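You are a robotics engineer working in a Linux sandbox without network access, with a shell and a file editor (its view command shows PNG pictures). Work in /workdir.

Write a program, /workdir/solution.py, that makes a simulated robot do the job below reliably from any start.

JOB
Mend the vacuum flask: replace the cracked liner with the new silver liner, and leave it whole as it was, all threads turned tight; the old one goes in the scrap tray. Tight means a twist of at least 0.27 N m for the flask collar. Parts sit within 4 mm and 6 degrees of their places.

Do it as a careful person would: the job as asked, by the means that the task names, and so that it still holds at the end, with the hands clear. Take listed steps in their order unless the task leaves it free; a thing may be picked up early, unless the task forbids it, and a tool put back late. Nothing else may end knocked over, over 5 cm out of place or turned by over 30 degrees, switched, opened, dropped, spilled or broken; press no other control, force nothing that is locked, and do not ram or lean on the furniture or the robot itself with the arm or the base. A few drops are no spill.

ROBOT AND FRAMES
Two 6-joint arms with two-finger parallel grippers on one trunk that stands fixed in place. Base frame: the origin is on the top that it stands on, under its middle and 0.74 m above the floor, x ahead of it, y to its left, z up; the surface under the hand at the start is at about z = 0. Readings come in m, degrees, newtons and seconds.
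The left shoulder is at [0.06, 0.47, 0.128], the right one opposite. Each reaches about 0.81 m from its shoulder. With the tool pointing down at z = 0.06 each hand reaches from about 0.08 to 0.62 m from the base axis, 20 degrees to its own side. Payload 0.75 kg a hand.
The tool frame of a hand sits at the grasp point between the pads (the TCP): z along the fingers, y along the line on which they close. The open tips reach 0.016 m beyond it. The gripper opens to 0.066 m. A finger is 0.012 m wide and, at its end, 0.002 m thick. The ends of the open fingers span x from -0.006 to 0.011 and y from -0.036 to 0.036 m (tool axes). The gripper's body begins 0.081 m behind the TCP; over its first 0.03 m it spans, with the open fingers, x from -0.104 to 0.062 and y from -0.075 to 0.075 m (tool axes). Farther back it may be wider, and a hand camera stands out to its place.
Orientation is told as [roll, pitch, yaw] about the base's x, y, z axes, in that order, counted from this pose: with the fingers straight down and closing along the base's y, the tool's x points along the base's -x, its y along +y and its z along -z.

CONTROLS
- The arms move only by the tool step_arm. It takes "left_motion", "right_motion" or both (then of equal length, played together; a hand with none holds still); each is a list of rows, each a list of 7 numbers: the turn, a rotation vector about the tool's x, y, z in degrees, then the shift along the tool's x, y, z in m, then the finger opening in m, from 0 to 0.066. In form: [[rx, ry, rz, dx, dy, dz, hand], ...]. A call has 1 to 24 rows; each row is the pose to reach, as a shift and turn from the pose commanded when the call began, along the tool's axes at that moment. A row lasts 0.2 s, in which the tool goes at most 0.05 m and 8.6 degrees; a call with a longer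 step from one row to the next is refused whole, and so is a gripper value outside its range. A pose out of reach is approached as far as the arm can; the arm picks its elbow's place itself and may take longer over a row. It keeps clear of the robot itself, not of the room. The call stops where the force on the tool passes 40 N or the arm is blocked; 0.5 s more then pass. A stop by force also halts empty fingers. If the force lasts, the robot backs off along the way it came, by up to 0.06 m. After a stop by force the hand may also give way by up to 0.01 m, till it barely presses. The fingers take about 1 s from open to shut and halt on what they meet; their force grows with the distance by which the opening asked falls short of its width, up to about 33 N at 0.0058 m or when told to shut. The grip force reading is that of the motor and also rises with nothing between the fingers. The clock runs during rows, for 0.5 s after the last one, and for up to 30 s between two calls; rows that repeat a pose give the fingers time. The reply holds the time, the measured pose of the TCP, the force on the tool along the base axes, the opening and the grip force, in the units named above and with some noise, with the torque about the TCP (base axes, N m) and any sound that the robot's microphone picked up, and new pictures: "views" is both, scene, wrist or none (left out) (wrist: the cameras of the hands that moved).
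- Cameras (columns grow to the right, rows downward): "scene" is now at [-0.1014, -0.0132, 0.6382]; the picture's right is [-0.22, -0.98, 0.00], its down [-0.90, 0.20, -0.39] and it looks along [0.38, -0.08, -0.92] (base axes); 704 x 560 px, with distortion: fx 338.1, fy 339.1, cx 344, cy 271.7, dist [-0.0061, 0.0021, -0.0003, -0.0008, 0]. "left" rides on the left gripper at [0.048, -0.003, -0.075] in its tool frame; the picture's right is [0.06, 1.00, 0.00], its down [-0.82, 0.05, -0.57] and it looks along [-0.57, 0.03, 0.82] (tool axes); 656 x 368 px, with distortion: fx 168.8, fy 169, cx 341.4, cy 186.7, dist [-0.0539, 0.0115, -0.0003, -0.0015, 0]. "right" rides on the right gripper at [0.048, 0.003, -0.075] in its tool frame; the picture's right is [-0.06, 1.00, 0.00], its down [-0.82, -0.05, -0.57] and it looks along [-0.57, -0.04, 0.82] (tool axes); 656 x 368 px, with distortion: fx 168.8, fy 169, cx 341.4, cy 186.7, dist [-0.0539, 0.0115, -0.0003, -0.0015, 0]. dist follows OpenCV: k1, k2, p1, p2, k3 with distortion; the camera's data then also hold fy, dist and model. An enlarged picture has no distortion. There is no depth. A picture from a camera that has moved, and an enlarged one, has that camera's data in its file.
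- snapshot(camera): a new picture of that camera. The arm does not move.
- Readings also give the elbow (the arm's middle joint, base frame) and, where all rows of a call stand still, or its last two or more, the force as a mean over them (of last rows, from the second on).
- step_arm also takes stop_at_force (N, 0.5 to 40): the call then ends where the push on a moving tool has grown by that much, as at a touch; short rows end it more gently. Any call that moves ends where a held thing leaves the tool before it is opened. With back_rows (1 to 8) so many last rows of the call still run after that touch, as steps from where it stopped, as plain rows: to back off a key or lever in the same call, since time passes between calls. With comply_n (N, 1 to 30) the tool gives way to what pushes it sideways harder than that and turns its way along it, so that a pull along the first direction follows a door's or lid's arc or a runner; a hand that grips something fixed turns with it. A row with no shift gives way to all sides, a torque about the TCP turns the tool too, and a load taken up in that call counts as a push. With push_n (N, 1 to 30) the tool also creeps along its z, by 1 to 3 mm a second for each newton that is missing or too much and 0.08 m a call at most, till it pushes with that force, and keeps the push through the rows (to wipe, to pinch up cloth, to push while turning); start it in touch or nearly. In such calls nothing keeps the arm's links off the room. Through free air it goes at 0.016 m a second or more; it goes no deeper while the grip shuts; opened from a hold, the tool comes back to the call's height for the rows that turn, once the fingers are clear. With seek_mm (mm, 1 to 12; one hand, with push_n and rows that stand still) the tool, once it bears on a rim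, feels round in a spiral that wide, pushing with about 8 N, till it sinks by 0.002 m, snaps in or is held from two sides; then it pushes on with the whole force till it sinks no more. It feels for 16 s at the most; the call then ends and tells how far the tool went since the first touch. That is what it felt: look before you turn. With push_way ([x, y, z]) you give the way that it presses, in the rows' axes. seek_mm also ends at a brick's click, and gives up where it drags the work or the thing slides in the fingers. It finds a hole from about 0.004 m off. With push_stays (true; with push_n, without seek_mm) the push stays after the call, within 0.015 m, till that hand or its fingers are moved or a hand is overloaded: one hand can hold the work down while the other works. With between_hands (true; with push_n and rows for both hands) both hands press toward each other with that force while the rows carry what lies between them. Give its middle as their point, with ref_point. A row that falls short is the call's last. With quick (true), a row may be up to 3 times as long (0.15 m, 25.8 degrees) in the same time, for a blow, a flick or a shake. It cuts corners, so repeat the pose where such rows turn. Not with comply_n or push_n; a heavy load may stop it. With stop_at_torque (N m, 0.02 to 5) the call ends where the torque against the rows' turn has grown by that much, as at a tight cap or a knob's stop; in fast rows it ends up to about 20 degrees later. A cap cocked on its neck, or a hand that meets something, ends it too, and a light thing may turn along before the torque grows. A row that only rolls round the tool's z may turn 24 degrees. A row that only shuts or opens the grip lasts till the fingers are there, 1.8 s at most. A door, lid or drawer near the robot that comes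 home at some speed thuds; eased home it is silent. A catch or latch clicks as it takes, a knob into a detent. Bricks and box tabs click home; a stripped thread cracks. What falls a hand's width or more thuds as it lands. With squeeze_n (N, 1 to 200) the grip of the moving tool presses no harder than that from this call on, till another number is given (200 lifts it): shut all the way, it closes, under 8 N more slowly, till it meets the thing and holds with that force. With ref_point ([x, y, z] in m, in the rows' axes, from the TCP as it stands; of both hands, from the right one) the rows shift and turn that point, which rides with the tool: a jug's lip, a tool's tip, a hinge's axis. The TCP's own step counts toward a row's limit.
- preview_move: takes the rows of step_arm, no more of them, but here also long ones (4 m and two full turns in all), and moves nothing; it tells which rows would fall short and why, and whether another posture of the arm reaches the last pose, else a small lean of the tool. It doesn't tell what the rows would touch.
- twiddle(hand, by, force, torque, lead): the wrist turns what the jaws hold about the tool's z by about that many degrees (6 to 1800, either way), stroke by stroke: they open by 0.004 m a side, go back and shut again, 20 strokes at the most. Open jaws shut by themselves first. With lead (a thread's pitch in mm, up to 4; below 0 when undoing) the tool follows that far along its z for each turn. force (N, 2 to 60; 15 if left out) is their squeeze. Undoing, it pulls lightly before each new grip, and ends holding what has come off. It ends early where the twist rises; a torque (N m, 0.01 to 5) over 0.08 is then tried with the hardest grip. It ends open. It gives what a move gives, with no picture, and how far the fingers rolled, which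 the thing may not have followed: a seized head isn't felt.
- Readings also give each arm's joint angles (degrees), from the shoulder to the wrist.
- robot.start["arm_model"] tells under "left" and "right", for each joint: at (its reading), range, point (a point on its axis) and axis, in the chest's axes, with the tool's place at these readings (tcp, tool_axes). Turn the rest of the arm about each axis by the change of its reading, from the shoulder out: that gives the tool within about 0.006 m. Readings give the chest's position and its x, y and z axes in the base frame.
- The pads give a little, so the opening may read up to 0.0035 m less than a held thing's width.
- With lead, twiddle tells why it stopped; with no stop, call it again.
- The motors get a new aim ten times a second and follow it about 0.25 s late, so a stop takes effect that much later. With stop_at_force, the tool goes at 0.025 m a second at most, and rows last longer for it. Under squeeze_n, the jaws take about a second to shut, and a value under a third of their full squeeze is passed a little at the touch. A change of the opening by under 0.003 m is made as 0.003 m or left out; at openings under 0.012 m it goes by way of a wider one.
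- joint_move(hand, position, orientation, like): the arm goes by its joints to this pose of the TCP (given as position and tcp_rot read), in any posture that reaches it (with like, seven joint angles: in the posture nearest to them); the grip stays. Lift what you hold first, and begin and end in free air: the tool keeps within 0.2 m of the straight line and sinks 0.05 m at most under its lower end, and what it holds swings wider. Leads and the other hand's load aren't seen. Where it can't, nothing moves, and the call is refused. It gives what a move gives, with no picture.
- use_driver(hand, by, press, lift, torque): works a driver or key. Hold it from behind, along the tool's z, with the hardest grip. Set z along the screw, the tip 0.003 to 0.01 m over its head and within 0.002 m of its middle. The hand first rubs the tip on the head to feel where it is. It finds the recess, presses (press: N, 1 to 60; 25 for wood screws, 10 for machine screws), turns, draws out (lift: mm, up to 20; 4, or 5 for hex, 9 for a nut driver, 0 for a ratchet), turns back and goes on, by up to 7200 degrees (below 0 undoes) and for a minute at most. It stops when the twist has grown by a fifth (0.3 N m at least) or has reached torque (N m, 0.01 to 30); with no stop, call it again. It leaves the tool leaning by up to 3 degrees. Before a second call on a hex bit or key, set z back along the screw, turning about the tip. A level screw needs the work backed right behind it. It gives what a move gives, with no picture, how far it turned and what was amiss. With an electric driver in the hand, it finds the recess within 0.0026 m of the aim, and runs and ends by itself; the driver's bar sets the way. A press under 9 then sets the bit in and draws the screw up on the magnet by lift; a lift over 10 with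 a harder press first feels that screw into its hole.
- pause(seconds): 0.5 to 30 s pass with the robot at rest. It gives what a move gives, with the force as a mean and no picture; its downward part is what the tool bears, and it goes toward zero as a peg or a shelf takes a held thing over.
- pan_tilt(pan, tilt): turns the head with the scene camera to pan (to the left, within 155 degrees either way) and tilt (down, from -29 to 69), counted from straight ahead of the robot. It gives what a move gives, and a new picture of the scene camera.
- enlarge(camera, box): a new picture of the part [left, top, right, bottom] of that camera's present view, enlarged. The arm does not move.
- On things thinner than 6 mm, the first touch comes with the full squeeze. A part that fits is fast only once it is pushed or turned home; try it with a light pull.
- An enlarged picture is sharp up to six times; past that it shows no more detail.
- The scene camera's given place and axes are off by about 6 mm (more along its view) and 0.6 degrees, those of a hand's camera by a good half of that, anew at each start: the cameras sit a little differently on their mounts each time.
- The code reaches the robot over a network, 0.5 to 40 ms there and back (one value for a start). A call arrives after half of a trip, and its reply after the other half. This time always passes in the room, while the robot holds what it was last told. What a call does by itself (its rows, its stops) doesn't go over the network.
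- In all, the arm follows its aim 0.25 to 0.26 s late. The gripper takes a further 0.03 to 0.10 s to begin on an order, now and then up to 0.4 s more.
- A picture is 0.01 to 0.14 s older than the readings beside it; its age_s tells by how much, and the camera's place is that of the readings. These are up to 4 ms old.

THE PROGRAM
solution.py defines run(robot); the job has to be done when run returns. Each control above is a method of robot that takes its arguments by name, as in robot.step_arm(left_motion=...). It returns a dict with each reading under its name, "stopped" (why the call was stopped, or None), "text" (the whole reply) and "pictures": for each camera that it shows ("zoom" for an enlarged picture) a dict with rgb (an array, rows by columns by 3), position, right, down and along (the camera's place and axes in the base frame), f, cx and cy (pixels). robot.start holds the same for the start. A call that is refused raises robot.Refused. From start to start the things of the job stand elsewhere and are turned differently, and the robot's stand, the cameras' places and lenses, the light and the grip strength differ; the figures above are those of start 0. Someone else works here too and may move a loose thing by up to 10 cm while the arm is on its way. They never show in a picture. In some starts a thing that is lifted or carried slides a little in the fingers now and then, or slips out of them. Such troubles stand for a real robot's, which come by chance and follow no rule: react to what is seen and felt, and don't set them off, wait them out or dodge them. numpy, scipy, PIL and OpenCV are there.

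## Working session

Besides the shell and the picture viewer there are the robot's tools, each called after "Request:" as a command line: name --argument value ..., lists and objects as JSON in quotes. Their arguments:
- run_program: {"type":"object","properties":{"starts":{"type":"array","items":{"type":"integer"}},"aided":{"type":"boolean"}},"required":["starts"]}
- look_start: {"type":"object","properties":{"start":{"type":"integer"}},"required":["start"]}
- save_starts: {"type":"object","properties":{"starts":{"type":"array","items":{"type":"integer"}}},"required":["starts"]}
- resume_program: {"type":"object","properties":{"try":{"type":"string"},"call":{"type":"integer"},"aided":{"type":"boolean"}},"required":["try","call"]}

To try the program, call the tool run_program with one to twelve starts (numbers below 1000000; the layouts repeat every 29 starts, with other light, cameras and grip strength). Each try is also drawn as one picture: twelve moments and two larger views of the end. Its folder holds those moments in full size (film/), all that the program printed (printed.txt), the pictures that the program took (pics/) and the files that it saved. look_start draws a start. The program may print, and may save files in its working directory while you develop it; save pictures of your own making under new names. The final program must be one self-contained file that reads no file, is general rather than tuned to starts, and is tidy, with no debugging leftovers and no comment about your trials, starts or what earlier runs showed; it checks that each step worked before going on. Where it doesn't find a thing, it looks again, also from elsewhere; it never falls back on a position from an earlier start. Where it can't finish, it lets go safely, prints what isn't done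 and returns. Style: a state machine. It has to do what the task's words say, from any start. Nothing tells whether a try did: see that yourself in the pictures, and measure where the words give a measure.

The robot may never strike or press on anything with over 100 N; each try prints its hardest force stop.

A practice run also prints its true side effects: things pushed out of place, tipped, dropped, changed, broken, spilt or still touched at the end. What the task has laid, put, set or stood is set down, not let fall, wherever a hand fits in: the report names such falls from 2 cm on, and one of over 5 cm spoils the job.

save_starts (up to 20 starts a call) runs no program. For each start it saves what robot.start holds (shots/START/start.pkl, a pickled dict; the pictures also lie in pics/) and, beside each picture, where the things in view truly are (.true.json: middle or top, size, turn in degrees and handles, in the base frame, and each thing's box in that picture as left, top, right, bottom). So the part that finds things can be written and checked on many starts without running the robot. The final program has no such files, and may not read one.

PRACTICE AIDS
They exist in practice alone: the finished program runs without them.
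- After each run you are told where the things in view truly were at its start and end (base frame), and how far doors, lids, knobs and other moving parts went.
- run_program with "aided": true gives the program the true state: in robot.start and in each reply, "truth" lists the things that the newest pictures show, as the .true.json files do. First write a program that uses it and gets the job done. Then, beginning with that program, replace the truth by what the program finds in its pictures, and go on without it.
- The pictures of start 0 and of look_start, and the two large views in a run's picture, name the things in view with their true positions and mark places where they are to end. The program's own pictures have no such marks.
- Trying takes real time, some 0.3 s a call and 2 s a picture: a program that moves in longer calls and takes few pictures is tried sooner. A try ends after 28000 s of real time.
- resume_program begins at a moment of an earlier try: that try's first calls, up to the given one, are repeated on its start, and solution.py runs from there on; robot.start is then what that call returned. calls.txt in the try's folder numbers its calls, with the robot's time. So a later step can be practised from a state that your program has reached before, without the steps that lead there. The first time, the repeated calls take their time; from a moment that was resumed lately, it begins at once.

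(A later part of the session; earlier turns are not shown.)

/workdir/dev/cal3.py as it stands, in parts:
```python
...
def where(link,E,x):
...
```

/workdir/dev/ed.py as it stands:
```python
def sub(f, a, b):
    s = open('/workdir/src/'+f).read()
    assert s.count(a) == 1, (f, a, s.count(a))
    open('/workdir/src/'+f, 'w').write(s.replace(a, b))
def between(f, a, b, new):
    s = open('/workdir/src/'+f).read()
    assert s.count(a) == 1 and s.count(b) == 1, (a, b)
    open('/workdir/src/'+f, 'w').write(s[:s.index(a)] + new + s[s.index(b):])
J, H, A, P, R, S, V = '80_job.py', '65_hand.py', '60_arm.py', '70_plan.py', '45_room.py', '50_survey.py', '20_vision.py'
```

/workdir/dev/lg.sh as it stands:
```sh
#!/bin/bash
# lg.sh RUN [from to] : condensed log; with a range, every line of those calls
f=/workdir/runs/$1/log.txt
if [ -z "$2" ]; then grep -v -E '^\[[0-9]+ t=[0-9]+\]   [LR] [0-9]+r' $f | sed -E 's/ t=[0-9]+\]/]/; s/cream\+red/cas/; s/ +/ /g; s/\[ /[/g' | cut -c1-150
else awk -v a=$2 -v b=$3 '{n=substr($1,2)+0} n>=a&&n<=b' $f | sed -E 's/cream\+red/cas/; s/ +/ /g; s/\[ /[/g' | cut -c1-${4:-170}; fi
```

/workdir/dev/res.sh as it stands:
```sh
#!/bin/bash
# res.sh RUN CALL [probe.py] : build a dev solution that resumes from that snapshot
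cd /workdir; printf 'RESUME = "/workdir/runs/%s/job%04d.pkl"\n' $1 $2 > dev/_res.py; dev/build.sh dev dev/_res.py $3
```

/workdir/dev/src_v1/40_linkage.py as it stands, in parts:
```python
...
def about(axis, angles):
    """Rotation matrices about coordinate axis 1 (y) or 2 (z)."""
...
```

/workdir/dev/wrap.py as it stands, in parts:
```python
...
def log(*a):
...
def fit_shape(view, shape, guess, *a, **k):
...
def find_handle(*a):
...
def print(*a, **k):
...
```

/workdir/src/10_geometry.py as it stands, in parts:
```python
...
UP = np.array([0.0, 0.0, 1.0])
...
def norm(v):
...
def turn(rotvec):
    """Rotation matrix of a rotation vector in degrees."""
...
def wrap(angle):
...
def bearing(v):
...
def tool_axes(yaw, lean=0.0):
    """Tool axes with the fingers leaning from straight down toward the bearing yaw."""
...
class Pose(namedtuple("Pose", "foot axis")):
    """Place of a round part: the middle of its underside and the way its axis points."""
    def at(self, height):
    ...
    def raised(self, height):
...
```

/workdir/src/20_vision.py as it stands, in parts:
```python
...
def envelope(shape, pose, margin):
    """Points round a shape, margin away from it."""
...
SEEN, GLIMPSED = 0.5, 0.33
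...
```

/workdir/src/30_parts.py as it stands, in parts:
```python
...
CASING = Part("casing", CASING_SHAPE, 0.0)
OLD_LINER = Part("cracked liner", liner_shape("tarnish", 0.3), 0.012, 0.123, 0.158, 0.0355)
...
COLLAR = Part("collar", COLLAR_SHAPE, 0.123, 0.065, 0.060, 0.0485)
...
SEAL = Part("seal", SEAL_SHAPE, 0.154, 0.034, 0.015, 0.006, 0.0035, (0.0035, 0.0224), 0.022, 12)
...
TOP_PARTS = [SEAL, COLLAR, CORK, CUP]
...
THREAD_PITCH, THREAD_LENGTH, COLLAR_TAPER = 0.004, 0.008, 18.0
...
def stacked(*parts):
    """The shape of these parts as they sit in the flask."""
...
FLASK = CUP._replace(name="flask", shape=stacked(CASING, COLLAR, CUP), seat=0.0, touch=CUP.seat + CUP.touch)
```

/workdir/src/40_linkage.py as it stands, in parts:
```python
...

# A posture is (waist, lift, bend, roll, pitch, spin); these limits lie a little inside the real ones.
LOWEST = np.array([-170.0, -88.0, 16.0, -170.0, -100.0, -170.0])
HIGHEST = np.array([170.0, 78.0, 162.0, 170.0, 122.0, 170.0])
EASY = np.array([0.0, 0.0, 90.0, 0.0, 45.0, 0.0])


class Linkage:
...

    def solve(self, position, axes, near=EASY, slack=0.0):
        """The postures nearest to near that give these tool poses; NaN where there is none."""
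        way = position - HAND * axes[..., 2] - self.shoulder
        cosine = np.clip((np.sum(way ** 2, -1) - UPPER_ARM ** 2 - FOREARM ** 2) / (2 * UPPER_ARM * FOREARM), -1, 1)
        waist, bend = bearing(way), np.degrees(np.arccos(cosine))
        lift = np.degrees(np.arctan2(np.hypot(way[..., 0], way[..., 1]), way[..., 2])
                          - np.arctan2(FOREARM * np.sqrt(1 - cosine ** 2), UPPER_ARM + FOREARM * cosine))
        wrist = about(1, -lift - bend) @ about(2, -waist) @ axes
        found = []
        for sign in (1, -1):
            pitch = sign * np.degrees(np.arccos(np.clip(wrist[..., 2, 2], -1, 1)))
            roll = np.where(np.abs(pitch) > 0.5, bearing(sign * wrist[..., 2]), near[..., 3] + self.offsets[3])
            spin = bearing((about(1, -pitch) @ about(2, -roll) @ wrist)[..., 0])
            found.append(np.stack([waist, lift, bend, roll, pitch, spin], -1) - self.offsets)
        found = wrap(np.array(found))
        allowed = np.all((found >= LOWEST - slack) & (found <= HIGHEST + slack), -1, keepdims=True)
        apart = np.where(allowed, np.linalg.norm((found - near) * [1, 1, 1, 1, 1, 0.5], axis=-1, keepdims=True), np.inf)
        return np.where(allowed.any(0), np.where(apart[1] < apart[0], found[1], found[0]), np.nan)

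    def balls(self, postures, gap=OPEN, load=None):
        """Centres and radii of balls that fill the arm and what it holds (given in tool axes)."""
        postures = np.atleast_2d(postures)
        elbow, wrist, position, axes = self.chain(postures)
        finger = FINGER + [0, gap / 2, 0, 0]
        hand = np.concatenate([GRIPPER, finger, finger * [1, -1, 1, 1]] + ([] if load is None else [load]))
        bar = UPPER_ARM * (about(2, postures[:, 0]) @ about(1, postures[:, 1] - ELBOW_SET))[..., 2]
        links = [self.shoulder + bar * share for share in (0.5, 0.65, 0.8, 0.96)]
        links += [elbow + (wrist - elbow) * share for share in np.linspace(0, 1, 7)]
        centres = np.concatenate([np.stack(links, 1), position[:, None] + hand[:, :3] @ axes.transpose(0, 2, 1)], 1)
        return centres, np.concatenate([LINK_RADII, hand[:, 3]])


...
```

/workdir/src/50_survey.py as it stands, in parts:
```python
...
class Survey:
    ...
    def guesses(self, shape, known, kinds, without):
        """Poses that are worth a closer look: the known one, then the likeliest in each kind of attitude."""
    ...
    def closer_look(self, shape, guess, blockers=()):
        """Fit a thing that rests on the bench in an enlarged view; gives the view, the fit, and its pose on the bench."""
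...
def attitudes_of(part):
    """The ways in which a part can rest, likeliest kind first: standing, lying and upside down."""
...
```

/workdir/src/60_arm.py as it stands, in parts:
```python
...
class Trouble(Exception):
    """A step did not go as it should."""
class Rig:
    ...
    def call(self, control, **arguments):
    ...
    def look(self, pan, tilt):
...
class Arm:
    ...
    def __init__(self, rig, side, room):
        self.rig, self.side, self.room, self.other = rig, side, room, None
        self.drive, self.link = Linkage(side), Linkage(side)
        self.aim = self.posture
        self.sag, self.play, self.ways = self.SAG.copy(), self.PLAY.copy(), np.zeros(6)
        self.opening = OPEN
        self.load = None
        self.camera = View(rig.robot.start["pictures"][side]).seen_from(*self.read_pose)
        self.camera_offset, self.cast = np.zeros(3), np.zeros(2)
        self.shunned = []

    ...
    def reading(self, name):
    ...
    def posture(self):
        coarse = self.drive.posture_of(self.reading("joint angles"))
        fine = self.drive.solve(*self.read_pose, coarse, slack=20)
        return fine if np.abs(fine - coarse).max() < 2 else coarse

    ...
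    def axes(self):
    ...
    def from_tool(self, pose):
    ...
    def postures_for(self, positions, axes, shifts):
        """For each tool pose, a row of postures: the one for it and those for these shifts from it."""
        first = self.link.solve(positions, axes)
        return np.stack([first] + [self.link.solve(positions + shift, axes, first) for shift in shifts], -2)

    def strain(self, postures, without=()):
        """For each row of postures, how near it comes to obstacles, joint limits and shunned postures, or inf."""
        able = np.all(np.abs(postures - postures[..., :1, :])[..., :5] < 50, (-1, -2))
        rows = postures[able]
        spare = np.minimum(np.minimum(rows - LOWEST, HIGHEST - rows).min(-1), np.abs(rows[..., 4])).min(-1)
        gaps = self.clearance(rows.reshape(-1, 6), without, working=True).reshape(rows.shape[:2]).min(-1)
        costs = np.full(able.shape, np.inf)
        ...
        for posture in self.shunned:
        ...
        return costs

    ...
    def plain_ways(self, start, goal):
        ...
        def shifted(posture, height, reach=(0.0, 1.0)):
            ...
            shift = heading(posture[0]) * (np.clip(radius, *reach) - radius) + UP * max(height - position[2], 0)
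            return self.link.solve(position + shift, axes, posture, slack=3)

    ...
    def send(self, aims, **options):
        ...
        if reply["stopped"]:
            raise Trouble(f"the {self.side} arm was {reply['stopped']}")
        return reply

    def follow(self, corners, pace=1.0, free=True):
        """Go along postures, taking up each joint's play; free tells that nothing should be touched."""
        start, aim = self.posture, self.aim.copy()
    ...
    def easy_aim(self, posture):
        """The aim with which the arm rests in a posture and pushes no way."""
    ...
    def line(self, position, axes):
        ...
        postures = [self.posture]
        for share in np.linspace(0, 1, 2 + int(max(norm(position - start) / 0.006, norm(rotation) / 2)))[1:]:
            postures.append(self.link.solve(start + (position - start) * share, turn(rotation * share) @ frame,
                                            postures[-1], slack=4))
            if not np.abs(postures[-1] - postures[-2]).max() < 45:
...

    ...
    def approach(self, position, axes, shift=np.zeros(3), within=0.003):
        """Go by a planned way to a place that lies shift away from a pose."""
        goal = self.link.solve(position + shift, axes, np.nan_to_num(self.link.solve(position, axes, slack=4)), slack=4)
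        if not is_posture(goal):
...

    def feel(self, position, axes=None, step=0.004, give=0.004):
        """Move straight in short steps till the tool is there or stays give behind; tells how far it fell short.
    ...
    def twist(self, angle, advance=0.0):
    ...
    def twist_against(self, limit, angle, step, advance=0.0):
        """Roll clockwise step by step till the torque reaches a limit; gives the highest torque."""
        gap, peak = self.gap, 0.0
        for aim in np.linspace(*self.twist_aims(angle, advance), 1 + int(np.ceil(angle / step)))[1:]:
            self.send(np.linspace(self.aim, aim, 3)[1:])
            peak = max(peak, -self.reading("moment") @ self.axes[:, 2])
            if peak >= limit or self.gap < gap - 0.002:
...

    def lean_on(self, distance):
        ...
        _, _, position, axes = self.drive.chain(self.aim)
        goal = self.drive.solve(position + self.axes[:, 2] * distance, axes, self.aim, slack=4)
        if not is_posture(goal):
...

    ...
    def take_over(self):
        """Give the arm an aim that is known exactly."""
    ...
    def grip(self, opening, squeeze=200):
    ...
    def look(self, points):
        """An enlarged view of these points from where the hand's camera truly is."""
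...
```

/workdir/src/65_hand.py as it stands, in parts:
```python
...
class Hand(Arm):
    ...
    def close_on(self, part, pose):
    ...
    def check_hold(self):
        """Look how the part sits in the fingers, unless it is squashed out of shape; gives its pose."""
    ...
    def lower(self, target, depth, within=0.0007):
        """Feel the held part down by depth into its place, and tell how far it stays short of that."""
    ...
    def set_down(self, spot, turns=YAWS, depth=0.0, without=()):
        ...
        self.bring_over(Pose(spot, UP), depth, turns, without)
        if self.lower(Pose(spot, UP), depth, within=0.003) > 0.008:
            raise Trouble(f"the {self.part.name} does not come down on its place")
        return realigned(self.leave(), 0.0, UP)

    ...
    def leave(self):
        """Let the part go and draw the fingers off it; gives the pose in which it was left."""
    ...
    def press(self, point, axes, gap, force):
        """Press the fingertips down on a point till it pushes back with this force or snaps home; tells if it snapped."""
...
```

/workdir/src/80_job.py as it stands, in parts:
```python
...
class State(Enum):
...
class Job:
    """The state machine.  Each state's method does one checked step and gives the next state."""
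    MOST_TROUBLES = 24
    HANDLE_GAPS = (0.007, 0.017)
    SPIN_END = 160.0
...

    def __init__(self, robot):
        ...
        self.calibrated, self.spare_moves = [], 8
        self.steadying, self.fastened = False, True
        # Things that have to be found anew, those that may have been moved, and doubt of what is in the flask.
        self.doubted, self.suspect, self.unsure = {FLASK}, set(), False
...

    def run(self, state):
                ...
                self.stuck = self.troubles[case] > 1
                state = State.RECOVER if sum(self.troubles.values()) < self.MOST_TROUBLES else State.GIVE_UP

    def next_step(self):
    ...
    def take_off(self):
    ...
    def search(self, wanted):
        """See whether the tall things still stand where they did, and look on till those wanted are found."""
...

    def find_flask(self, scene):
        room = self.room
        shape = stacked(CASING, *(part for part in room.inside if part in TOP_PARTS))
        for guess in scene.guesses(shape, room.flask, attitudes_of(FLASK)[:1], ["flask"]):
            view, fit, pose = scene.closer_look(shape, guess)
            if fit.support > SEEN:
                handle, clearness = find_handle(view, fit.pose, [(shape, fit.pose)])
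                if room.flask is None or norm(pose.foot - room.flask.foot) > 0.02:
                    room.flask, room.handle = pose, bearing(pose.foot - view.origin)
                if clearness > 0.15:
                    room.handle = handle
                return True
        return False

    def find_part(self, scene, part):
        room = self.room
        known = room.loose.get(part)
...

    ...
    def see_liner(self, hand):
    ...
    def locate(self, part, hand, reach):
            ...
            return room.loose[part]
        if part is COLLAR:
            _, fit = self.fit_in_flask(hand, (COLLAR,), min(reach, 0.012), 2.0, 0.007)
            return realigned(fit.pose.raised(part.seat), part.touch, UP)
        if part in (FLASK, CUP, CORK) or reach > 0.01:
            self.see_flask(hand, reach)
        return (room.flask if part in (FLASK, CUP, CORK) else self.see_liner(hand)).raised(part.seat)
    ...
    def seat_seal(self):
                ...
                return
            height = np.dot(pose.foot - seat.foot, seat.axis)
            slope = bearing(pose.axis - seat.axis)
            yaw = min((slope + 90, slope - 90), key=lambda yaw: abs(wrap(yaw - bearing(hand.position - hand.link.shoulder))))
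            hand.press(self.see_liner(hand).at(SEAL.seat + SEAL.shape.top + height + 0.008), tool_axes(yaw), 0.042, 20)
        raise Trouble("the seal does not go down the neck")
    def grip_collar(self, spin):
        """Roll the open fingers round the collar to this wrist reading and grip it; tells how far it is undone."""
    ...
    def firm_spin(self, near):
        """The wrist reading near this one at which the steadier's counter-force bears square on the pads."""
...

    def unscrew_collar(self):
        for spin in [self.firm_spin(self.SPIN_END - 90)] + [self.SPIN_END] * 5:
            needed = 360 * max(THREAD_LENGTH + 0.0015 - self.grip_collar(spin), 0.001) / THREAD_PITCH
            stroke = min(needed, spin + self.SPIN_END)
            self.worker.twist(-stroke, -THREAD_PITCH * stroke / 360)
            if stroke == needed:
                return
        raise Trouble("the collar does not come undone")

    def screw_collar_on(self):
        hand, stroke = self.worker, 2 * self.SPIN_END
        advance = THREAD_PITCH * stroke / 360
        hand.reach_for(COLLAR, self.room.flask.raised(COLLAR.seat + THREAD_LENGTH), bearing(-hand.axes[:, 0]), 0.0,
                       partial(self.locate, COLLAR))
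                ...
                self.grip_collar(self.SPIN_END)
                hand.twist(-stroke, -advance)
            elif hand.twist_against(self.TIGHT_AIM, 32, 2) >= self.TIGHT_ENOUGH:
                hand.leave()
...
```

```bash
cd /workdir; cp -r src old/src_054; cat > /tmp/e.py <<'E'
exec(open('/workdir/dev/ed.py').read())
L='40_linkage.py'
sub(L,'''# A posture is (waist, lift, bend, roll, pitch, spin); these limits lie a little inside the real ones.
LOWEST = np.array([-170.0, -88.0, 16.0, -170.0, -100.0, -170.0])
HIGHEST = np.array([170.0, 78.0, 162.0, 170.0, 122.0, 170.0])
EASY = np.array([0.0, 0.0, 90.0, 0.0, 45.0, 0.0])
''','''# A posture is (waist, lift, bend, roll, pitch, spin).  These limits lie a little inside the real ones,
# and they keep the wrist bent, since a straight wrist cannot be steered by tool poses.
LOWEST = np.array([-170.0, -88.0, 16.0, -170.0, 8.0, -170.0])
HIGHEST = np.array([170.0, 78.0, 162.0, 170.0, 122.0, 170.0])
''')
sub(L,'''    def solve(self, position, axes, near=EASY, slack=0.0):
        """The postures nearest to near that give these tool poses; NaN where there is none."""''',
'''    def solve(self, position, axes, slack=0.0):
        """The postures, within slack of the limits, that give these tool poses; NaN where there is none."""''')
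between(L,'''        found = []
        for sign in (1, -1):''','''    def balls(self''','''        roll, pitch = bearing(wrist[..., 2]), np.degrees(np.arccos(np.clip(wrist[..., 2, 2], -1, 1)))
        spin = bearing((about(1, -pitch) @ about(2, -roll) @ wrist)[..., 0])
        found = wrap(np.stack([waist, lift, bend, roll, pitch, spin], -1) - self.offsets)
        return np.where(np.all((found >= LOWEST - slack) & (found <= HIGHEST + slack), -1, keepdims=True), found, np.nan)

''')
sub(A,'self.drive.solve(*self.read_pose, coarse, slack=20)','self.drive.solve(*self.read_pose, slack=20)')
sub(A,'''        first = self.link.solve(positions, axes)
        return np.stack([first] + [self.link.solve(positions + shift, axes, first) for shift in shifts], -2)''',
'''        return np.stack([self.link.solve(positions + shift, axes) for shift in (0.0, *shifts)], -2)''')
sub(A,'''spare = np.minimum(np.minimum(rows - LOWEST, HIGHEST - rows).min(-1), np.abs(rows[..., 4])).min(-1)''',
'''spare = np.minimum(rows - LOWEST, HIGHEST - rows).min((-1, -2))''')
sub(A,'self.link.solve(position + shift, axes, posture, slack=3)','self.link.solve(position + shift, axes, slack=3)')
sub(A,'''            postures.append(self.link.solve(start + (position - start) * share, turn(rotation * share) @ frame,
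                                            postures[-1], slack=4))''',
'''            postures.append(self.link.solve(start + (position - start) * share, turn(rotation * share) @ frame, slack=4))''')
sub(A,'self.link.solve(position + shift, axes, np.nan_to_num(self.link.solve(position, axes, slack=4)), slack=4)','self.link.solve(position + shift, axes, slack=4)')
sub(A,'axes, self.aim, slack=4)','axes, slack=4)')
sub(A,'''            raise Trouble(f"the {self.side} arm was {reply['stopped']}")
''','''            raise Trouble(f"the {self.side} arm was {reply['stopped']}")
        if "out of reach" in reply["text"] and np.abs(self.easy_aim(self.posture) - self.aim).max() > 3:
            self.take_over()
            raise Trouble(f"the {self.side} arm cannot reach there")
''')
sub(A,'''        self.aim = self.posture
        self.rig.call("joint_move"''','''        self.aim, self.sag, self.play = self.posture, self.SAG.copy(), self.PLAY.copy()
        self.rig.call("joint_move"''')
sub(A,'''        """Roll clockwise step by step till the torque reaches a limit; gives the highest torque."""''',
'''        """Roll step by step till the torque against that reaches a limit; gives the highest torque."""''')
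sub(A,'1 + int(np.ceil(angle / step)))[1:]:','1 + int(np.ceil(abs(angle) / step)))[1:]:')
sub(A,'peak = max(peak, -self.reading("moment") @ self.axes[:, 2])','peak = max(peak, -np.sign(angle) * self.reading("moment") @ self.axes[:, 2])')
sub(H,'''        if self.lower(Pose(spot, UP), depth, within=0.003) > 0.008:
''','''        if self.lower(Pose(spot, UP), depth, within=0.003) > 0.008 and self.check_hold().foot[2] > spot[2] + 0.005:
''')
# job
sub(J,'''    MOST_TROUBLES = 24
''','''    MOST_TROUBLES, MOST_REPEATS = 24, 8
''')
sub(J,'''                state = State.RECOVER if sum(self.troubles.values()) < self.MOST_TROUBLES else State.GIVE_UP
''','''                hopeless = self.troubles[case] >= self.MOST_REPEATS or sum(self.troubles.values()) >= self.MOST_TROUBLES
                state = State.GIVE_UP if hopeless else State.RECOVER
''')
sub(J,'''        self.steadying, self.fastened = False, True
''','''        self.steadying, self.fastened, self.collar_undone = False, True, False
''')
between(J,'''    def find_flask(self, scene):''','''    def find_part(self''','''    def find_flask(self, scene):
        """Look for the flask as it should be, then with a part less or a part more."""
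        room, count = self.room, max(len(self.room.inside) - 1, 0)
        for shape in [stacked(CASING, *TOP_PARTS[:n]) for n in (count, count - 1, count + 1) if 0 <= n <= len(TOP_PARTS)]:
            for guess in scene.guesses(shape, room.flask, attitudes_of(FLASK)[:1], ["flask"]):
                view, fit, pose = scene.closer_look(shape, guess)
                if fit.support > SEEN:
                    handle, clearness = find_handle(view, fit.pose, [(shape, fit.pose)])
                    if room.flask is None or norm(pose.foot - room.flask.foot) > 0.02:
                        room.flask, room.handle = pose, bearing(pose.foot - view.origin)
                    if clearness > 0.15:
                        room.handle = handle
                    return True
        return False

''')
sub(J,'''        if part is COLLAR:
            self.unscrew_collar()
        else:
            hand.close_on(part, pose)
''','''        if part is COLLAR and not self.collar_undone:
            self.unscrew_collar()
        else:
            hand.close_on(part, pose)
''')
sub(J,'''            if stroke == needed:
                return
''','''            if stroke == needed:
                self.collar_undone = True
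                return
''')
sub(J,'''                hand.twist(-stroke, -advance)
''','''                hand.twist_against(self.TIGHT_ENOUGH, -stroke, 14, -advance)
''')
sub(J,'''            height = np.dot(pose.foot - seat.foot, seat.axis)
            slope''','''            slope''')
sub(J,'''hand.press(self.see_liner(hand).at(SEAL.seat + SEAL.shape.top + height + 0.008), tool_axes(yaw), 0.042, 20)''',
'''hand.press(pose.at(SEAL.shape.top) + UP * 0.01, tool_axes(yaw), 0.043, 20)''')
E
python3 /tmp/e.py; grep -n "EASY\|\.solve(" src/*.py | cut -c1-170; dev/lg.sh 054_start64 | awk '{n=substr($1,2)+0} n>=195&&n<=300' | grep -E "==|!!|grip_collar|feel|cream top" | cut -c1-130
```

```text
src/20_vision.py:373:            change = np.linalg.solve(slopes.T @ (slopes * weights[:, None]) + prior,
src/60_arm.py:112:        fine = self.drive.solve(*self.read_pose, slack=20)
src/60_arm.py:170:        return np.stack([self.link.solve(positions + shift, axes) for shift in (0.0, *shifts)], -2)
src/60_arm.py:201:            return self.link.solve(position + shift, axes, slack=3)
src/60_arm.py:294:            postures.append(self.link.solve(start + (position - start) * share, turn(rotation * share) @ frame, slack=4))
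src/60_arm.py:312:        goal = self.link.solve(position + shift, axes, slack=4)
src/60_arm.py:361:        goal = self.drive.solve(position + self.axes[:, 2] * distance, axes, slack=4)
[203] fit#39 cream top=[164.7 -118.8 192.5] d=[4.1 -0.2 2.5] ax=[-0.1 0.2] sup=0.72 sc=0.67
[205] > grip_collar height 3.6
[214] fit#40 cream top=[165.1 -119.7 194.7] d=[0.3 -0.8 4.7] ax=[-0.1 0. ] sup=0.75 sc=0.69
[216] > grip_collar height 5.8
[225] fit#41 cream top=[166.4 -119.5 197.4] d=[1.3 0.2 7.4] ax=[-0.1 0.1] sup=0.74 sc=0.68
[228] > grip_collar height 8.5
[234] !! SIMULATED SLIP collar [167.2 -120.4 229.6]
[236] !! TROUBLE SIM the held thing left the tool
[236] == RECOVER inside=['cracked liner', 'seal']
[241] == SURVEY inside=['cracked liner', 'seal', 'collar']
[246] == INSPECT inside=['cracked liner', 'seal', 'collar']
[249] fit#45 cream top=[164.3 -120.5 197.5] d=[-2.1 -1. 7.5] ax=[-0.1 -0.2] sup=0.82 sc=0.75
[249] fit#46 cream top=[164.3 -120.5 197.5] d=[-2.1 -1. -9.4] ax=[-0.1 -0.1] sup=0.82 sc=0.74
[249] fit#47 cream top=[164.3 -120.5 197.6] d=[-2.1 -1. -26.4] ax=[-0.1 -0.1] sup=0.82 sc=0.64
[249] == SURVEY inside=['cracked liner', 'seal', 'collar']
[253] == TAKE_OFF inside=['cracked liner', 'seal', 'collar']
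[258] fit#49 cream top=[164.7 -121. 197.2] d=[-1.6 -1.5 7.2] ax=[-0. -0.1] sup=0.83 sc=0.74
[260] fit#50 cream top=[164.9 -120.8 197. ] d=[-1.5 -1.2 7. ] ax=[-0.1 -0.2] sup=0.79 sc=0.72
[264] > feel short 0.7 off [0.2 0.7 0.7]
[268] fit#51 cream top=[164.8 -119.6 196.9] d=[-1.5 -0. 6.9] ax=[-0.2 0.1] sup=0.77 sc=0.67
[274] > grip_collar height 8.0
[275] !! TROUBLE the right arm was stopped in row 17 (right hand): the held thing left the tool; the commanded pose is now the mea
[275] == RECOVER inside=['cracked liner', 'seal', 'collar']
[280] == SURVEY inside=['cracked liner', 'seal', 'collar']
[286] == TAKE_OFF inside=['cracked liner', 'seal', 'collar']
[291] fit#55 cream top=[195.4 -123.6 198.9] d=[30.5 -4. 8.9] ax=[-1.9 1.3] sup=0.76 sc=0.61
[293] fit#56 cream top=[187.7 -124.6 191.3] d=[22.8 -5. 1.4] ax=[-0.1 -0.8] sup=0.20 sc=0.12
[293] !! TROUBLE the collar is not where it should be
[293] == RECOVER inside=['cracked liner', 'seal', 'collar']
```

```bash
cd /workdir; cat > /tmp/e.py <<'E'
exec(open('/workdir/dev/ed.py').read())
sub(J,'''        self.steadying, self.fastened, self.collar_undone = False, True, False
''','''        self.steadying, self.fastened = False, True
''')
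sub(J,'''        if part is COLLAR and not self.collar_undone:
''','''        if part is COLLAR:
''')
between(J,'''    def unscrew_collar(self):''','''    def screw_collar_on''','''    def unscrew_collar(self):
        hand = self.worker
        for spin in [self.firm_spin(self.SPIN_END - 90)] + [self.SPIN_END] * 5:
            needed = 360 * max(THREAD_LENGTH + 0.0015 - self.grip_collar(spin), 0.001) / THREAD_PITCH
            stroke = spin + self.SPIN_END
            if needed <= stroke:
                # At the end of its thread it may catch, and must not be wrenched.
                hand.twist_against(self.SEATED_TORQUE, -needed, 14, -THREAD_PITCH * needed / 360)
                return
            hand.twist(-stroke, -THREAD_PITCH * stroke / 360)
        raise Trouble("the collar does not come undone")

''')
E
python3 /tmp/e.py
cat > dev/p_one.py <<'E'
def PROBE(job):
    try:
        job.take_off()
    except Trouble as e:
        print("trouble", e)
E
dev/res.sh 054_start64 253 dev/p_one.py
```

```text
2506 solution.py
```

Request:
resume_program --try "runs/054_start64" --call 253 --aided true

```text
start 64: the program ran to its end; ended at 499 s after 47 calls; force stops 0; side effects: vf case is still touched; picture: runs/055_start64/film.png
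truly, at the start (base frame, m): flask casing middle [0.211, -0.104, 0.068], turned -108.0 degrees; new silver liner middle [0.199, -0.387, 0.088], turned 11.0 degrees; flask collar middle [0.219, -0.08, 0.157], turned -108.0 degrees; flask cup middle [0.219, -0.08, 0.194], turned -108.0 degrees; scrap top [0.151, 0.214, 0.004], turned -61.0 degrees; leaflet middle [0.419, -0.177, 0.133], turned -85.0 degrees; liner holder middle [0.152, -0.3, 0.02], turned -90.0 degrees; scrap tray middle [0.151, 0.214, 0.02], turned -61.0 degrees
truly, at the end (base frame, m): flask casing middle [0.18, -0.097, 0.068], turned 68.0 degrees; new silver liner middle [0.199, -0.387, 0.088], turned 11.0 degrees; rubber seal middle [0.17, -0.118, 0.161], turned 69.0 degrees; cork middle [0.279, -0.253, 0.018], turned 75.0 degrees; flask collar middle [0.385, -0.494, 0.034], turned 174.0 degrees; flask cup middle [0.019, -0.198, 0.024], turned 91.0 degrees; cracked liner middle [0.171, -0.119, 0.101], turned 69.0 degrees; scrap top [0.151, 0.214, 0.004], turned -61.0 degrees; leaflet middle [0.419, -0.177, 0.133], turned -85.0 degrees; liner holder middle [0.152, -0.3, 0.02], turned -90.0 degrees; scrap tray middle [0.151, 0.214, 0.02], turned -61.0 degrees
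```

```bash
cd /workdir; dev/lg.sh 055_start64 272 290 150
```

```text
[272 t=457] R 4r p=[159.8 -110.6 195.8] q=[74.1 1.9 93.9 0.7 82.7 9.6] F=[-1.3, -6.2, -2.1] Mz=0.01 gap=65.8/0 
[273 t=459] R 4r p=[159.5 -111.2 197.5] q=[74.1 1.9 93.5 0.7 83.4 9.6] F=[-1.8, -4.8, -1.7] Mz=-0.02 gap=65.8/0 
[274 t=460] R 4r p=[159.7 -108.8 197.9] q=[74.3 2. 93.4 0.5 82.9 9.8] F=[0.3, -3.7, -1.3] Mz=0.03 gap=65.8/0 
[275 t=461] R 4r p=[157.7 -111.7 196.3] q=[74.3 1.8 93.9 0.8 83.2 9.8] F=[2.3, 8.7, 3.1] Mz=0.03 gap=65.8/0 
[276 t=463] R 4r p=[159. -110.7 197.1] q=[74.1 1.8 93.8 0.8 82.9 9.6] F=[-2.5, -6.1, -2.5] Mz=-0.05 gap=65.8/0 
[276 t=463] > slide n=8 within=0.8 off [-0.5 -0.6 -0. ] sag [0.07, -1.12, -0.56] play [0.14, 1.12, 0.47, 0.09, 0.13, 0.27]
[277 t=464] R 1r p=[159.7 -110.1 197.1] q=[74.1 1.9 93.7 0.7 82.9 9.1] F=[-2.7, -9.1, -0.5] Mz=-0.04 gap=48.2/32 {'squeeze_n': 200} 
[277 t=464] > grip_collar height 8.2
[278 t=465] R 2r p=[165.5 -112.3 197.4] q=[73.5 1.9 93.6 0.2 83.1 -0.5] F=[2.4, -4.5, 0.7] Mz=-0.76 gap=48.2/32 
[278 t=465] > twist_against peak 0.76
[279 t=467] R 6r p=[161.3 -110.3 205.5] q=[74.2 1.9 92.1 0.2 84.6 -1.4] F=[0.3, 0.1, -5.2] Mz=-0.04 gap=48.2/32 
[280 t=468] R 4r p=[165.2 -111.3 213.5] q=[73.5 1.7 90.7 0.3 86. -0.5] F=[-0.6, -0.8, -5.9] Mz=0.01 gap=48.2/32 
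[281 t=469] R 4r p=[166.6 -112.2 220.3] q=[73.3 1.7 89.5 0.2 87.4 -0.3] F=[-0.4, -0.1, -4.5] Mz=-0.01 gap=48.2/32 
[282 t=471] R 4r p=[165.1 -111.8 228.5] q=[73.6 1.7 88. 0.1 88.9 -0.7] F=[-0.5, 0.4, -6.0] Mz=-0.06 gap=48.2/32 
[283 t=472] R 4r p=[166. -112. 237.5] q=[73.4 1.6 86.3 0.2 90.5 -0.9] F=[-0.5, 0.0, -5.0] Mz=0.0 gap=48.2/32 
[284 t=474] R 5r p=[165.9 -111.9 243.9] q=[73.4 1.6 85.1 0.3 91.6 -0.5] F=[-2.6, -7.8, -4.2] Mz=-0.03 gap=48.2/32 
[285 t=475] R 4r p=[165.1 -111.7 251.1] q=[73.7 1.8 83.5 0. 93.2 -0.2] F=[-2.5, -7.7, -5.3] Mz=0.01 gap=48.2/32 
[286 t=476] R 4r p=[165.9 -111.4 258.1] q=[73.5 2. 81.8 0.2 94.6 -0.9] F=[-3.0, -6.2, -4.7] Mz=0.0 gap=48.2/32 
[287 t=478] R 4r p=[166. -111.5 267. ] q=[73.4 2.4 79.7 0.2 96.6 -0.7] F=[-2.5, -8.3, -5.1] Mz=-0.02 gap=48.2/32 
[287 t=478] > feel short -0.1 off [0.4 0.6 0.1]
[288 t=478] fit#52 cream top=[171.6 -120.8 266.4] d=[0.3 0.3 -0.7] ax=[-0.6 1.1] sup=0.76 sc=0.64
[288 t=478] > check_hold collar touch@[1.8 -0. 8.7] tilt [-0.8 0.4]
[289 t=483] R 18r p=[355.8 -388.4 342.9] q=[14.9 -7.9 76.6 0.7 108.6 -3.3] F=[1.6, 0.0, -0.5] Mz=0.02 gap=48.2/32 
[290 t=487] R 18r p=[386.9 -493.2 88. ] q=[-4.6 -0.7 118.8 0.9 59.9 -4.3] F=[0.8, -0.2, 4.1] Mz=0.03 gap=48.2/32 
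```

```bash
cd /workdir; for r in 48 60; do echo $r; grep -E "==|!!" runs/054_start$r/log.txt | sed -E "s/ t=[0-9]+\]/]/; s/inside=//; s/cracked liner/old/; s/'//g" | grep -A12 -m1 -B1 "SIMULATED SLIP \($([ $r = 48 ] && echo seal || echo collar)\)" | cut -c1-110; done; grep -c "SIMULATED" runs/054_start48/log.txt runs/054_start60/log.txt;  grep -E "!!" runs/054_start48/log.txt | head -12 | cut -c1-100
```

```text
48
60
[260] == TAKE_OFF [old, seal, collar]
[309] !! SIMULATED SLIP collar [  65.4 -145.8  229.8]
[311] !! TROUBLE SIM the held thing left the tool
[311] == RECOVER [old, seal]
[316] == SURVEY [old, seal, collar]
[322] == INSPECT [old, seal, collar]
[324] == SURVEY [old, seal, collar]
[327] == TAKE_OFF [old, seal, collar]
[360] !! TROUBLE the right arm was stopped in row 13 (right hand): the held thing left the tool; the commanded
[360] == RECOVER [old, seal]
[369] == SURVEY [old, seal, collar]
[424] !! TROUBLE the flask is nowhere to be seen
[424] == RECOVER [old, seal, collar]
[434] == SURVEY [old, seal, collar]
runs/054_start48/log.txt:1
runs/054_start60/log.txt:2
[97 t=164] !! SIMULATED SLIP cup [ 157.5 -140.4  257.6]
[99 t=167] !! TROUBLE SIM the held thing left the tool
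[293 t=508] !! TROUBLE the seal has left the fingers
[318 t=555] !! TROUBLE the seal is not where it should be
[393 t=678] !! TROUBLE the seal is not where it should be
[447 t=766] !! TROUBLE the flask is nowhere to be seen
[529 t=899] !! TROUBLE the seal is not where it should be
[584 t=993] !! TROUBLE the flask is nowhere to be seen
[641 t=1078] !! TROUBLE the flask is nowhere to be seen
[731 t=1228] !! TROUBLE the seal is not where it should be
[807 t=1352] !! TROUBLE the seal is not where it should be
[887 t=1491] !! TROUBLE the seal is not where it should be
```

```bash
cd /workdir; dev/lg.sh 054_start48 | awk '{n=substr($1,2)+0} n>=262&&n<=320' | grep -E "==|!!|fit|feel" | cut -c1-130; dev/lg.sh 054_start48 278 293 120 | grep " [LR] "
```

```text
[263] > feel short -0.8 off [-0.3 0.6 0.8]
[263] == SURVEY inside=['cracked liner', 'seal']
[267] fit#46 None top=[40.6 -213.7 169.2] d=[1.6 -2.4 -6.8] ax=[-0.1 0.1] sup=0.82 sc=0.80
[267] == TAKE_OFF inside=['cracked liner', 'seal']
[271] fit#47 cas top=[165.9 -142.1 135.1] d=[0.2 1. 0.6] ax=[-0.2 -0.3] sup=0.73 sc=0.70
[272] fit#48 tarnish+orange top=[165.7 -143.1 188.4] d=[-0.2 -1. 0.3] ax=[-0.2 -0.3] sup=0.83 sc=0.73
[274] fit#49 tarnish+orange top=[165.7 -143.2 188.4] d=[-0.2 -1.1 0.3] ax=[-0.2 -0.3] sup=0.84 sc=0.74
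[277] > feel short -1.0 off [0.1 -0.3 -1. ]
[291] > feel short 5.0 off [-1. 0.1 5. ]
[293] !! TROUBLE the seal has left the fingers
[293] == RECOVER inside=['cracked liner']
[299] == SURVEY inside=['cracked liner', 'seal']
[302] fit#50 None top=[40.6 -213.7 169.3] d=[1.6 -2.4 -6.7] ax=[-0.1 0.1] sup=0.83 sc=0.80
[303] fit#51 cream top=[-35.7 -121.7 58.7] d=[3.6 -1.2 -7.1] ax=[-0.2 0.1] sup=0.88 sc=0.88
[304] fit#52 cork top=[464.3 -522. 28.7] d=[5.4 -1.9 -8.5] ax=[0.1 -0. ] sup=0.95 sc=0.91
[305] fit#53 red top=[348.2 -524. 37.1] d=[7.2 -4. -10. ] ax=[-0.1 0.4] sup=0.98 sc=0.91
[305] == INSPECT inside=['cracked liner', 'seal']
[308] fit#54 orange top=[163.2 -151. 172.6] d=[-2.8 -8.9 6.5] ax=[0.4 0. ] sup=0.35 sc=0.43
[308] fit#55 orange top=[167.3 -145.5 191.6] d=[1.3 -3.4 8.5] ax=[8.7 -20.4] sup=0.96 sc=0.75
[308] fit#56 orange top=[167.3 -145.5 191.7] d=[1.3 -3.4 -8.5] ax=[8.7 -20.4] sup=0.96 sc=0.71
[308] == SURVEY inside=['cracked liner', 'seal']
[312] fit#57 None top=[40.6 -213.7 169.3] d=[1.6 -2.4 -6.7] ax=[-0.1 0.1] sup=0.83 sc=0.79
[312] == FASTEN inside=['cracked liner', 'seal']
[317] fit#58 orange top=[162.9 -148. 179.3] d=[-3.1 -5.9 13.1] ax=[0.5 -0.2] sup=0.31 sc=0.28
[317] fit#59 orange top=[166.9 -145.9 191.9] d=[0.9 -3.8 8.7] ax=[8.1 -20.3] sup=0.95 sc=0.71
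[317] fit#60 orange top=[166.9 -145.9 192. ] d=[1. -3.8 -8.2] ax=[8. -20.3] sup=0.95 sc=0.69
[318] fit#61 tarnish+orange top=[165.4 -140.6 189.2] d=[-0.5 1.4 1.1] ax=[-0.3 0.3] sup=0.35 sc=0.29
[318] !! TROUBLE the seal is not where it should be
[318] == RECOVER inside=['cracked liner', 'seal']
[278 t=486] R 1r p=[166.1 -143.4 166.2] q=[72. -2.1 104.5 0.1 77.1 151.8] F=[-0.6, -0.1, 4.6] Mz=-0.01 gap=52.0/3 {'sque
[279 t=488] R 5r p=[166.3 -142.8 172.4] q=[72. -2.7 103.9 0.2 77.5 151.9] F=[1.1, 2.2, 1.1] Mz=-0.03 gap=50.5/3 stopped 
[280 t=490] R 5r p=[166.5 -141.3 183.8] q=[72. -3.6 102.8 0.1 78.2 151.9] F=[-0.7, -1.7, -5.1] Mz=-0.02 gap=50.5/2 
[281 t=491] R 4r p=[166.4 -141.9 185.6] q=[71.9 -3.6 102.4 0.3 78.8 151.8] F=[-3.0, -7.6, -3.9] Mz=-0.03 gap=50.5/2 
[282 t=493] R 4r p=[166.4 -141.8 187.4] q=[71.9 -3.6 102.1 0.3 79.3 151.8] F=[-1.9, -6.5, -3.8] Mz=0.03 gap=50.5/3 
[283 t=494] R 4r p=[165.6 -141.5 190.9] q=[72. -3.6 101.3 0.3 80.2 151.9] F=[-1.4, -6.2, -4.9] Mz=0.03 gap=50.5/2 
[284 t=495] R 4r p=[166.2 -141.4 194.5] q=[71.9 -3.6 100.7 0.3 81. 151.9] F=[-2.8, -6.5, -4.6] Mz=0.0 gap=50.5/3 
[285 t=497] R 4r p=[167. -141.1 198.5] q=[71.8 -3.6 99.9 0.3 81.7 151.8] F=[-2.0, -5.8, -5.5] Mz=0.01 gap=50.0/1 
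[286 t=498] R 4r p=[165.5 -140.4 203.5] q=[72.2 -3.5 98.9 0.2 82.7 152.1] F=[-0.3, -3.6, -2.8] Mz=0.0 gap=49.2/3 
[287 t=500] R 4r p=[165.4 -141.6 206.4] q=[72.2 -3.5 98.3 0. 83.7 152.1] F=[-3.0, -5.1, -5.7] Mz=0.0 gap=47.6/3 
[288 t=503] R 5r p=[166.2 -142.6 216.4] q=[71.9 -4.7 97.7 0.2 84.1 152. ] F=[1.5, 3.1, 1.8] Mz=0.02 gap=32.4/0 stopped i
[289 t=504] R 4r p=[165.9 -142.5 216.4] q=[71.9 -4.7 97.7 0.4 84.1 152. ] F=[0.3, 2.6, 1.7] Mz=-0.01 gap=23.4/0 stopped 
[290 t=505] R 4r p=[167.2 -142. 214.5] q=[71.7 -4.7 98.1 0.4 83.5 151.8] F=[0.0, -0.5, -0.4] Mz=0.03 gap=0.0/2 
[291 t=506] R 4r p=[165.2 -143.1 217.1] q=[71.9 -5.5 98.5 0.3 83.1 152.1] F=[4.0, 7.6, 2.2] Mz=0.0 gap=0.0/1 
[292 t=507] R 1r p=[165.1 -143.2 217.1] q=[71.9 -5.5 98.5 0.3 83.1 152.1] F=[3.5, 7.9, 3.1] Mz=0.01 gap=0.0/1 {'squeeze_
[293 t=508] R 1r p=[165. -143.3 217.1] q=[72. -5.5 98.6 0.3 83.1 152.1] F=[3.1, 6.6, 2.8] Mz=0.05 gap=0.0/1 {'squeeze_n'
```

```bash
cd /workdir; cat > /tmp/s.py <<'E'
import re,glob,sys
for f in sorted(glob.glob('/workdir/runs/05[34]_*/log.txt')):
    L=open(f).read().split('\n')
    for i,l in enumerate(L):
        if "'squeeze_n': 3}" in l:
            out=[];z0=None
            for m in L[i:i+26]:
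                g=re.search(r'p=\[\s*(\S+)\s+(\S+)\s+(\S+?)\s*\].*gap=([\d.]+)/',m)
                if g:
                    z=float(g[3]); z0=z0 or z
                    out.append(f"{z-z0:.0f}:{float(g[4]):.0f}"+("*" if 'stopped' in m else ''))
                    if "'squeeze_n': 15" in m: break
            print(f[18:25].replace('start',''),f.split('start')[1][:2],' '.join(out))
E
python3 /tmp/s.py | cut -c4-150
```

```text
29 0:50 4:50 6:50 11:50 16:50 17:50 22:50 26:50 31:50 34:48 39:41 42:38 45:38 45:31
30 0:50 4:50 7:50 12:50 16:50 19:50 23:50 26:50 31:47 33:47 38:40 42:40 45:40 45:30
34 0:51 1:51 5:51 10:51 15:51 18:51 22:51 25:51 30:48 34:46 37:46 42:46 45:46 46:31
37 0:51 5:51 9:51 12:51 16:51 19:51 23:51 27:51 31:49 34:46 38:41 43:41 47:41 48:32
38 0:50 4:50 8:50 11:50 16:50 19:50 22:50 27:50 31:47 36:42 38:38 42:38 45:38 45:30
39 0:51 4:51 8:51 13:51 14:51 19:51 24:51 27:51 32:48 37:42 39:42 41:42 46:42 46:35
40 0:51 4:51 7:51 12:51 15:51 18:51 21:51 27:51 31:48 36:41 38:41 41:41 46:41 46:34
41 0:51 3:51 7:51 11:51 14:51 19:51 23:51 26:51 31:48 34:47 34:44 42:40 45:40 45:32
42 0:51 4:51 7:51 10:51 14:51 18:51 21:51 26:51 30:51 34:48 38:48 43:42 45:42 46:34
43 0:50 4:50 7:50 11:50 16:50 19:50 23:50 26:50 31:49 34:47 39:44 41:44 47:44 48:30
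44 0:51 4:50 8:50 13:50 16:50 18:50 21:50 27:50 30:50 34:47 40:40 41:40 45:40 45:33
45 0:50 4:50 7:50 11:50 15:50 18:50 24:50 27:50 32:49 34:47 39:45 42:45 46:45 47:34
46 0:51 6:51 8:51 14:51 16:51 20:51 23:51 28:51 32:51 38:46 40:44 44:44 47:44 49:30
48 0:52 6:50* 18:50 19:50 21:50 25:50 28:50 32:50 37:49 40:48 50:32* 50:23* 48:0 51:0 51:0
58 0:51 3:50 5:50 11:50 12:50 19:50 22:50 23:50 31:48 32:48 36:47 37:63 39:0 40:0 45:0 45:0
58 0:52 5:52 8:52 12:52 15:52 21:52 23:52 28:52 33:49 35:48 40:42 43:42 46:42 46:31
59 0:51 3:51 5:51 9:51 13:51 18:51 22:51 25:51 29:51 34:48 39:48 43:48 46:48 46:47
59 0:52 4:52 7:52 11:52 15:52 19:52 22:52 26:52 30:51 33:49 38:47 40:40 44:40 46:34
61 0:51 6:51 10:51 12:51 17:51 19:51 24:51 28:50 33:48 34:48 38:44 43:43 48:43 48:32
62 0:51 4:51 8:51 12:51 17:51 19:51 21:51 26:51 30:49 36:45 40:45 42:45 44:45 44:30
63 0:51 4:51 9:51 11:51 15:51 18:51 24:51 27:51 32:49 36:46 39:46 43:46 47:46 47:32
65 0:50 4:50 6:50 10:50 15:50 18:50 22:50 27:50 29:50 35:50 39:50 41:36* 45:15 46:0
65 0:51 3:51 6:51 12:51 14:51 18:51 24:51 27:51 30:49 36:40 38:40 42:40 46:40 47:31
66 0:50 4:50 7:50 9:50 13:50 18:50 21:50 26:50 31:49 35:47 39:45 42:44 46:44 47:29
67 0:51 2:51 6:51 10:51 14:51 17:51 20:51 24:51 30:49 33:48 37:47 40:46 43:46 45:33
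```

```bash
cd /workdir; cat > /tmp/e.py <<'E'
exec(open('/workdir/dev/ed.py').read())
between(J,'''    @staticmethod
    def strip_seal''','''    def seat_seal''','''    @staticmethod
    def raise_seal(hand, position):
        for _ in range(4):
            # The gripper may take the seal's flattening for a loss and stop.
            with suppress(Trouble):
                hand.feel(position, give=0.03)
                return

    def strip_seal(self, hand, clear):
        """Draw the seal up off the neck, if it follows the fingers, and then hold it firmly."""
        seated = hand.position
        self.raise_seal(hand, seated + UP * 0.022)
        held = hand.from_tool(hand.hold)
        fit = fit_shape(hand.look(envelope(SEAL.shape, held, 0.02)), SEAL.shape, held.raised(-0.005), 0.004, 3.0, 0.008,
                        [(stacked(OLD_LINER), self.room.flask)])
        if fit.support < SEEN or held.foot[2] - fit.pose.foot[2] < 0.004:
            self.raise_seal(hand, clear)
            hand.grip(0.0, 15)
            if hand.grip(0.0, 15) < OLD_LINER.width - 0.002:
                # It sinks a little in the fingers as it flattens.
                hand.hold = hand.hold.raised(-0.005)
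                return
        hand.feel(seated)
        hand.leave()
        raise Trouble("the seal does not come off the neck")

''')
E
python3 /tmp/e.py
cat > dev/p_one.py <<'E'
def PROBE(job):
    state = State.FASTEN
    for _ in range(6):
        try:
            state = getattr(job, state.name.lower())()
        except Trouble as e:
            print("trouble", e); state = State.RECOVER
        if SEAL in job.room.loose: break
E
dev/res.sh 054_start48 312 dev/p_one.py
```

```text
2518 solution.py
```

Request:
resume_program --try "runs/054_start48" --call 312 --aided true

```text
start 48: the program ran to its end; ended at 688 s after 87 calls; force stops 0; side effects: vf case is still touched; picture: runs/056_start48/film.png
truly, at the start (base frame, m): flask casing middle [0.17, -0.032, 0.068], turned -84.0 degrees; new silver liner middle [0.038, -0.212, 0.088], turned -56.0 degrees; flask collar middle [0.168, -0.007, 0.157], turned -84.0 degrees; flask cup middle [0.168, -0.007, 0.194], turned -84.0 degrees; scrap top [0.044, 0.192, 0.004], turned -116.0 degrees; leaflet middle [0.41, -0.172, 0.133], turned -105.0 degrees; liner holder middle [0.152, -0.3, 0.02], turned -90.0 degrees; scrap tray middle [0.044, 0.192, 0.02], turned -116.0 degrees
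truly, at the end (base frame, m): flask casing middle [0.178, -0.119, 0.068], turned 64.0 degrees; new silver liner middle [0.038, -0.212, 0.088], turned -56.0 degrees; rubber seal middle [0.263, -0.437, 0.006], turned -53.0 degrees; cork middle [0.461, -0.518, 0.018], turned -18.0 degrees; flask collar middle [-0.039, -0.12, 0.034], turned 59.0 degrees; flask cup middle [0.344, -0.519, 0.024], turned -29.0 degrees; cracked liner middle [0.167, -0.141, 0.1], turned 64.0 degrees; scrap top [0.044, 0.192, 0.004], turned -116.0 degrees; liner holder middle [0.152, -0.3, 0.02], turned -90.0 degrees; leaflet middle [0.41, -0.172, 0.133], turned -105.0 degrees; scrap tray middle [0.044, 0.192, 0.02], turned -116.0 degrees
```

```bash
cd /workdir; dev/lg.sh 056_start48 | grep -E "==|!!|orange|feel" | cut -c1-130; dev/lg.sh 056_start48 318 338 110 | grep " [LR] " | awk 'NR%2==0'
```

```text
[312] == FASTEN inside=['cracked liner', 'seal']
[317] fit#58 orange top=[154.1 -154.3 168.3] d=[-11.9 -12.2 2.2] ax=[1.3 -1.5] sup=0.48 sc=0.35
[317] fit#59 orange top=[166.9 -145.9 191.9] d=[0.9 -3.8 8.7] ax=[8.1 -20.3] sup=0.95 sc=0.73
[317] fit#60 orange top=[166.9 -145.8 192. ] d=[1. -3.7 -8.2] ax=[8. -20.3] sup=0.94 sc=0.70
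[341] > feel short 2.0 off [0.4 1.2 -2. ]
[348] fit#61 orange top=[164.9 -140.8 165.3] d=[-1.1 1.3 -0.8] ax=[-0.6 -0.2] sup=0.94 sc=0.81
[348] fit#62 orange top=[164.9 -140.7 165.5] d=[-1. 1.4 -17.6] ax=[-0.8 -0.3] sup=0.94 sc=0.72
[348] fit#63 orange top=[165. -140.7 165.7] d=[-1. 1.4 -34.5] ax=[-0.8 -0.3] sup=0.94 sc=0.60
[348] == SURVEY inside=['cracked liner', 'seal']
[352] == TAKE_OFF inside=['cracked liner', 'seal']
[359] fit#66 tarnish+orange top=[165.3 -141.6 188.1] d=[-1.7 0.8 0.5] ax=[0.3 -0.5] sup=0.57 sc=0.64
[361] fit#67 tarnish+orange top=[165. -141.9 188.1] d=[-2. 0.5 0.6] ax=[0.3 -0.5] sup=0.55 sc=0.64
[364] > feel short 0.9 off [-0.7 0.6 0.9]
[371] > feel short -1.9 off [0.4 1.6 1.9]
[372] fit#68 orange top=[165.2 -140.3 189.6] d=[-0.1 -0.2 4.6] ax=[-0.6 -0.9] sup=0.88 sc=0.81
[378] > feel short -0.7 off [-0.2 -0.1 0.7]
[389] > feel short 2.2 off [0.1 0.8 2.1]
[399] > feel short 0.4 off [-0.2 1. -0.4]
[319 t=563] R 15r p=[168.4 -141.6 238.9] q=[71.7 -3.4 91.9 0.1 90.2 54.4] F=[2.4, 8.3, 4.4] Mz=0.11 gap=66.0/0
[321 t=566] R 5r p=[169. -140.8 221.7] q=[71.7 -2.8 94.5 0. 87.8 54.8] F=[2.0, 1.5, 4.4] Mz=0.02 gap=43.0/0 
[323 t=568] R 2r p=[169.4 -140.1 216.1] q=[71.7 -2.5 95.4 0. 86.7 54.8] F=[0.9, 1.4, 4.1] Mz=0.0 gap=43.0/0 
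[325 t=570] R 2r p=[169.5 -140. 208.5] q=[71.6 -2.3 96.5 0. 85.5 54.8] F=[0.9, 1.2, 3.5] Mz=0.01 gap=43.0/0 
[327 t=572] R 2r p=[169.3 -140.1 202.5] q=[71.6 -2.3 97.6 0. 84.3 54.8] F=[1.7, 1.8, 4.0] Mz=0.02 gap=43.0/0 
[329 t=574] R 2r p=[169.4 -140.2 196. ] q=[71.6 -2.3 98.8 0. 83. 54.8] F=[0.5, 1.3, 4.9] Mz=0.03 gap=43.0/0 
[331 t=576] R 2r p=[169.1 -140.2 191.2] q=[71.7 -2.1 99.6 0. 82. 54.8] F=[1.0, 1.7, 4.4] Mz=-0.01 gap=43.0/0 
[333 t=577] R 2r p=[169.3 -140.1 185.3] q=[71.7 -2. 100.6 0. 80.9 54.8] F=[-0.4, 1.6, 4.7] Mz=-0.02 gap=43.0/0
[335 t=579] R 2r p=[169.5 -139. 181.1] q=[71.6 -1.8 101.2 0. 79.9 54.8] F=[1.1, 1.6, 12.3] Mz=0.05 gap=42.7/0 
[337 t=581] R 2r p=[169.7 -138.5 180.7] q=[71.6 -2.3 101.9 0. 78.7 54.7] F=[1.0, 3.4, 22.1] Mz=0.06 gap=42.5/0
```

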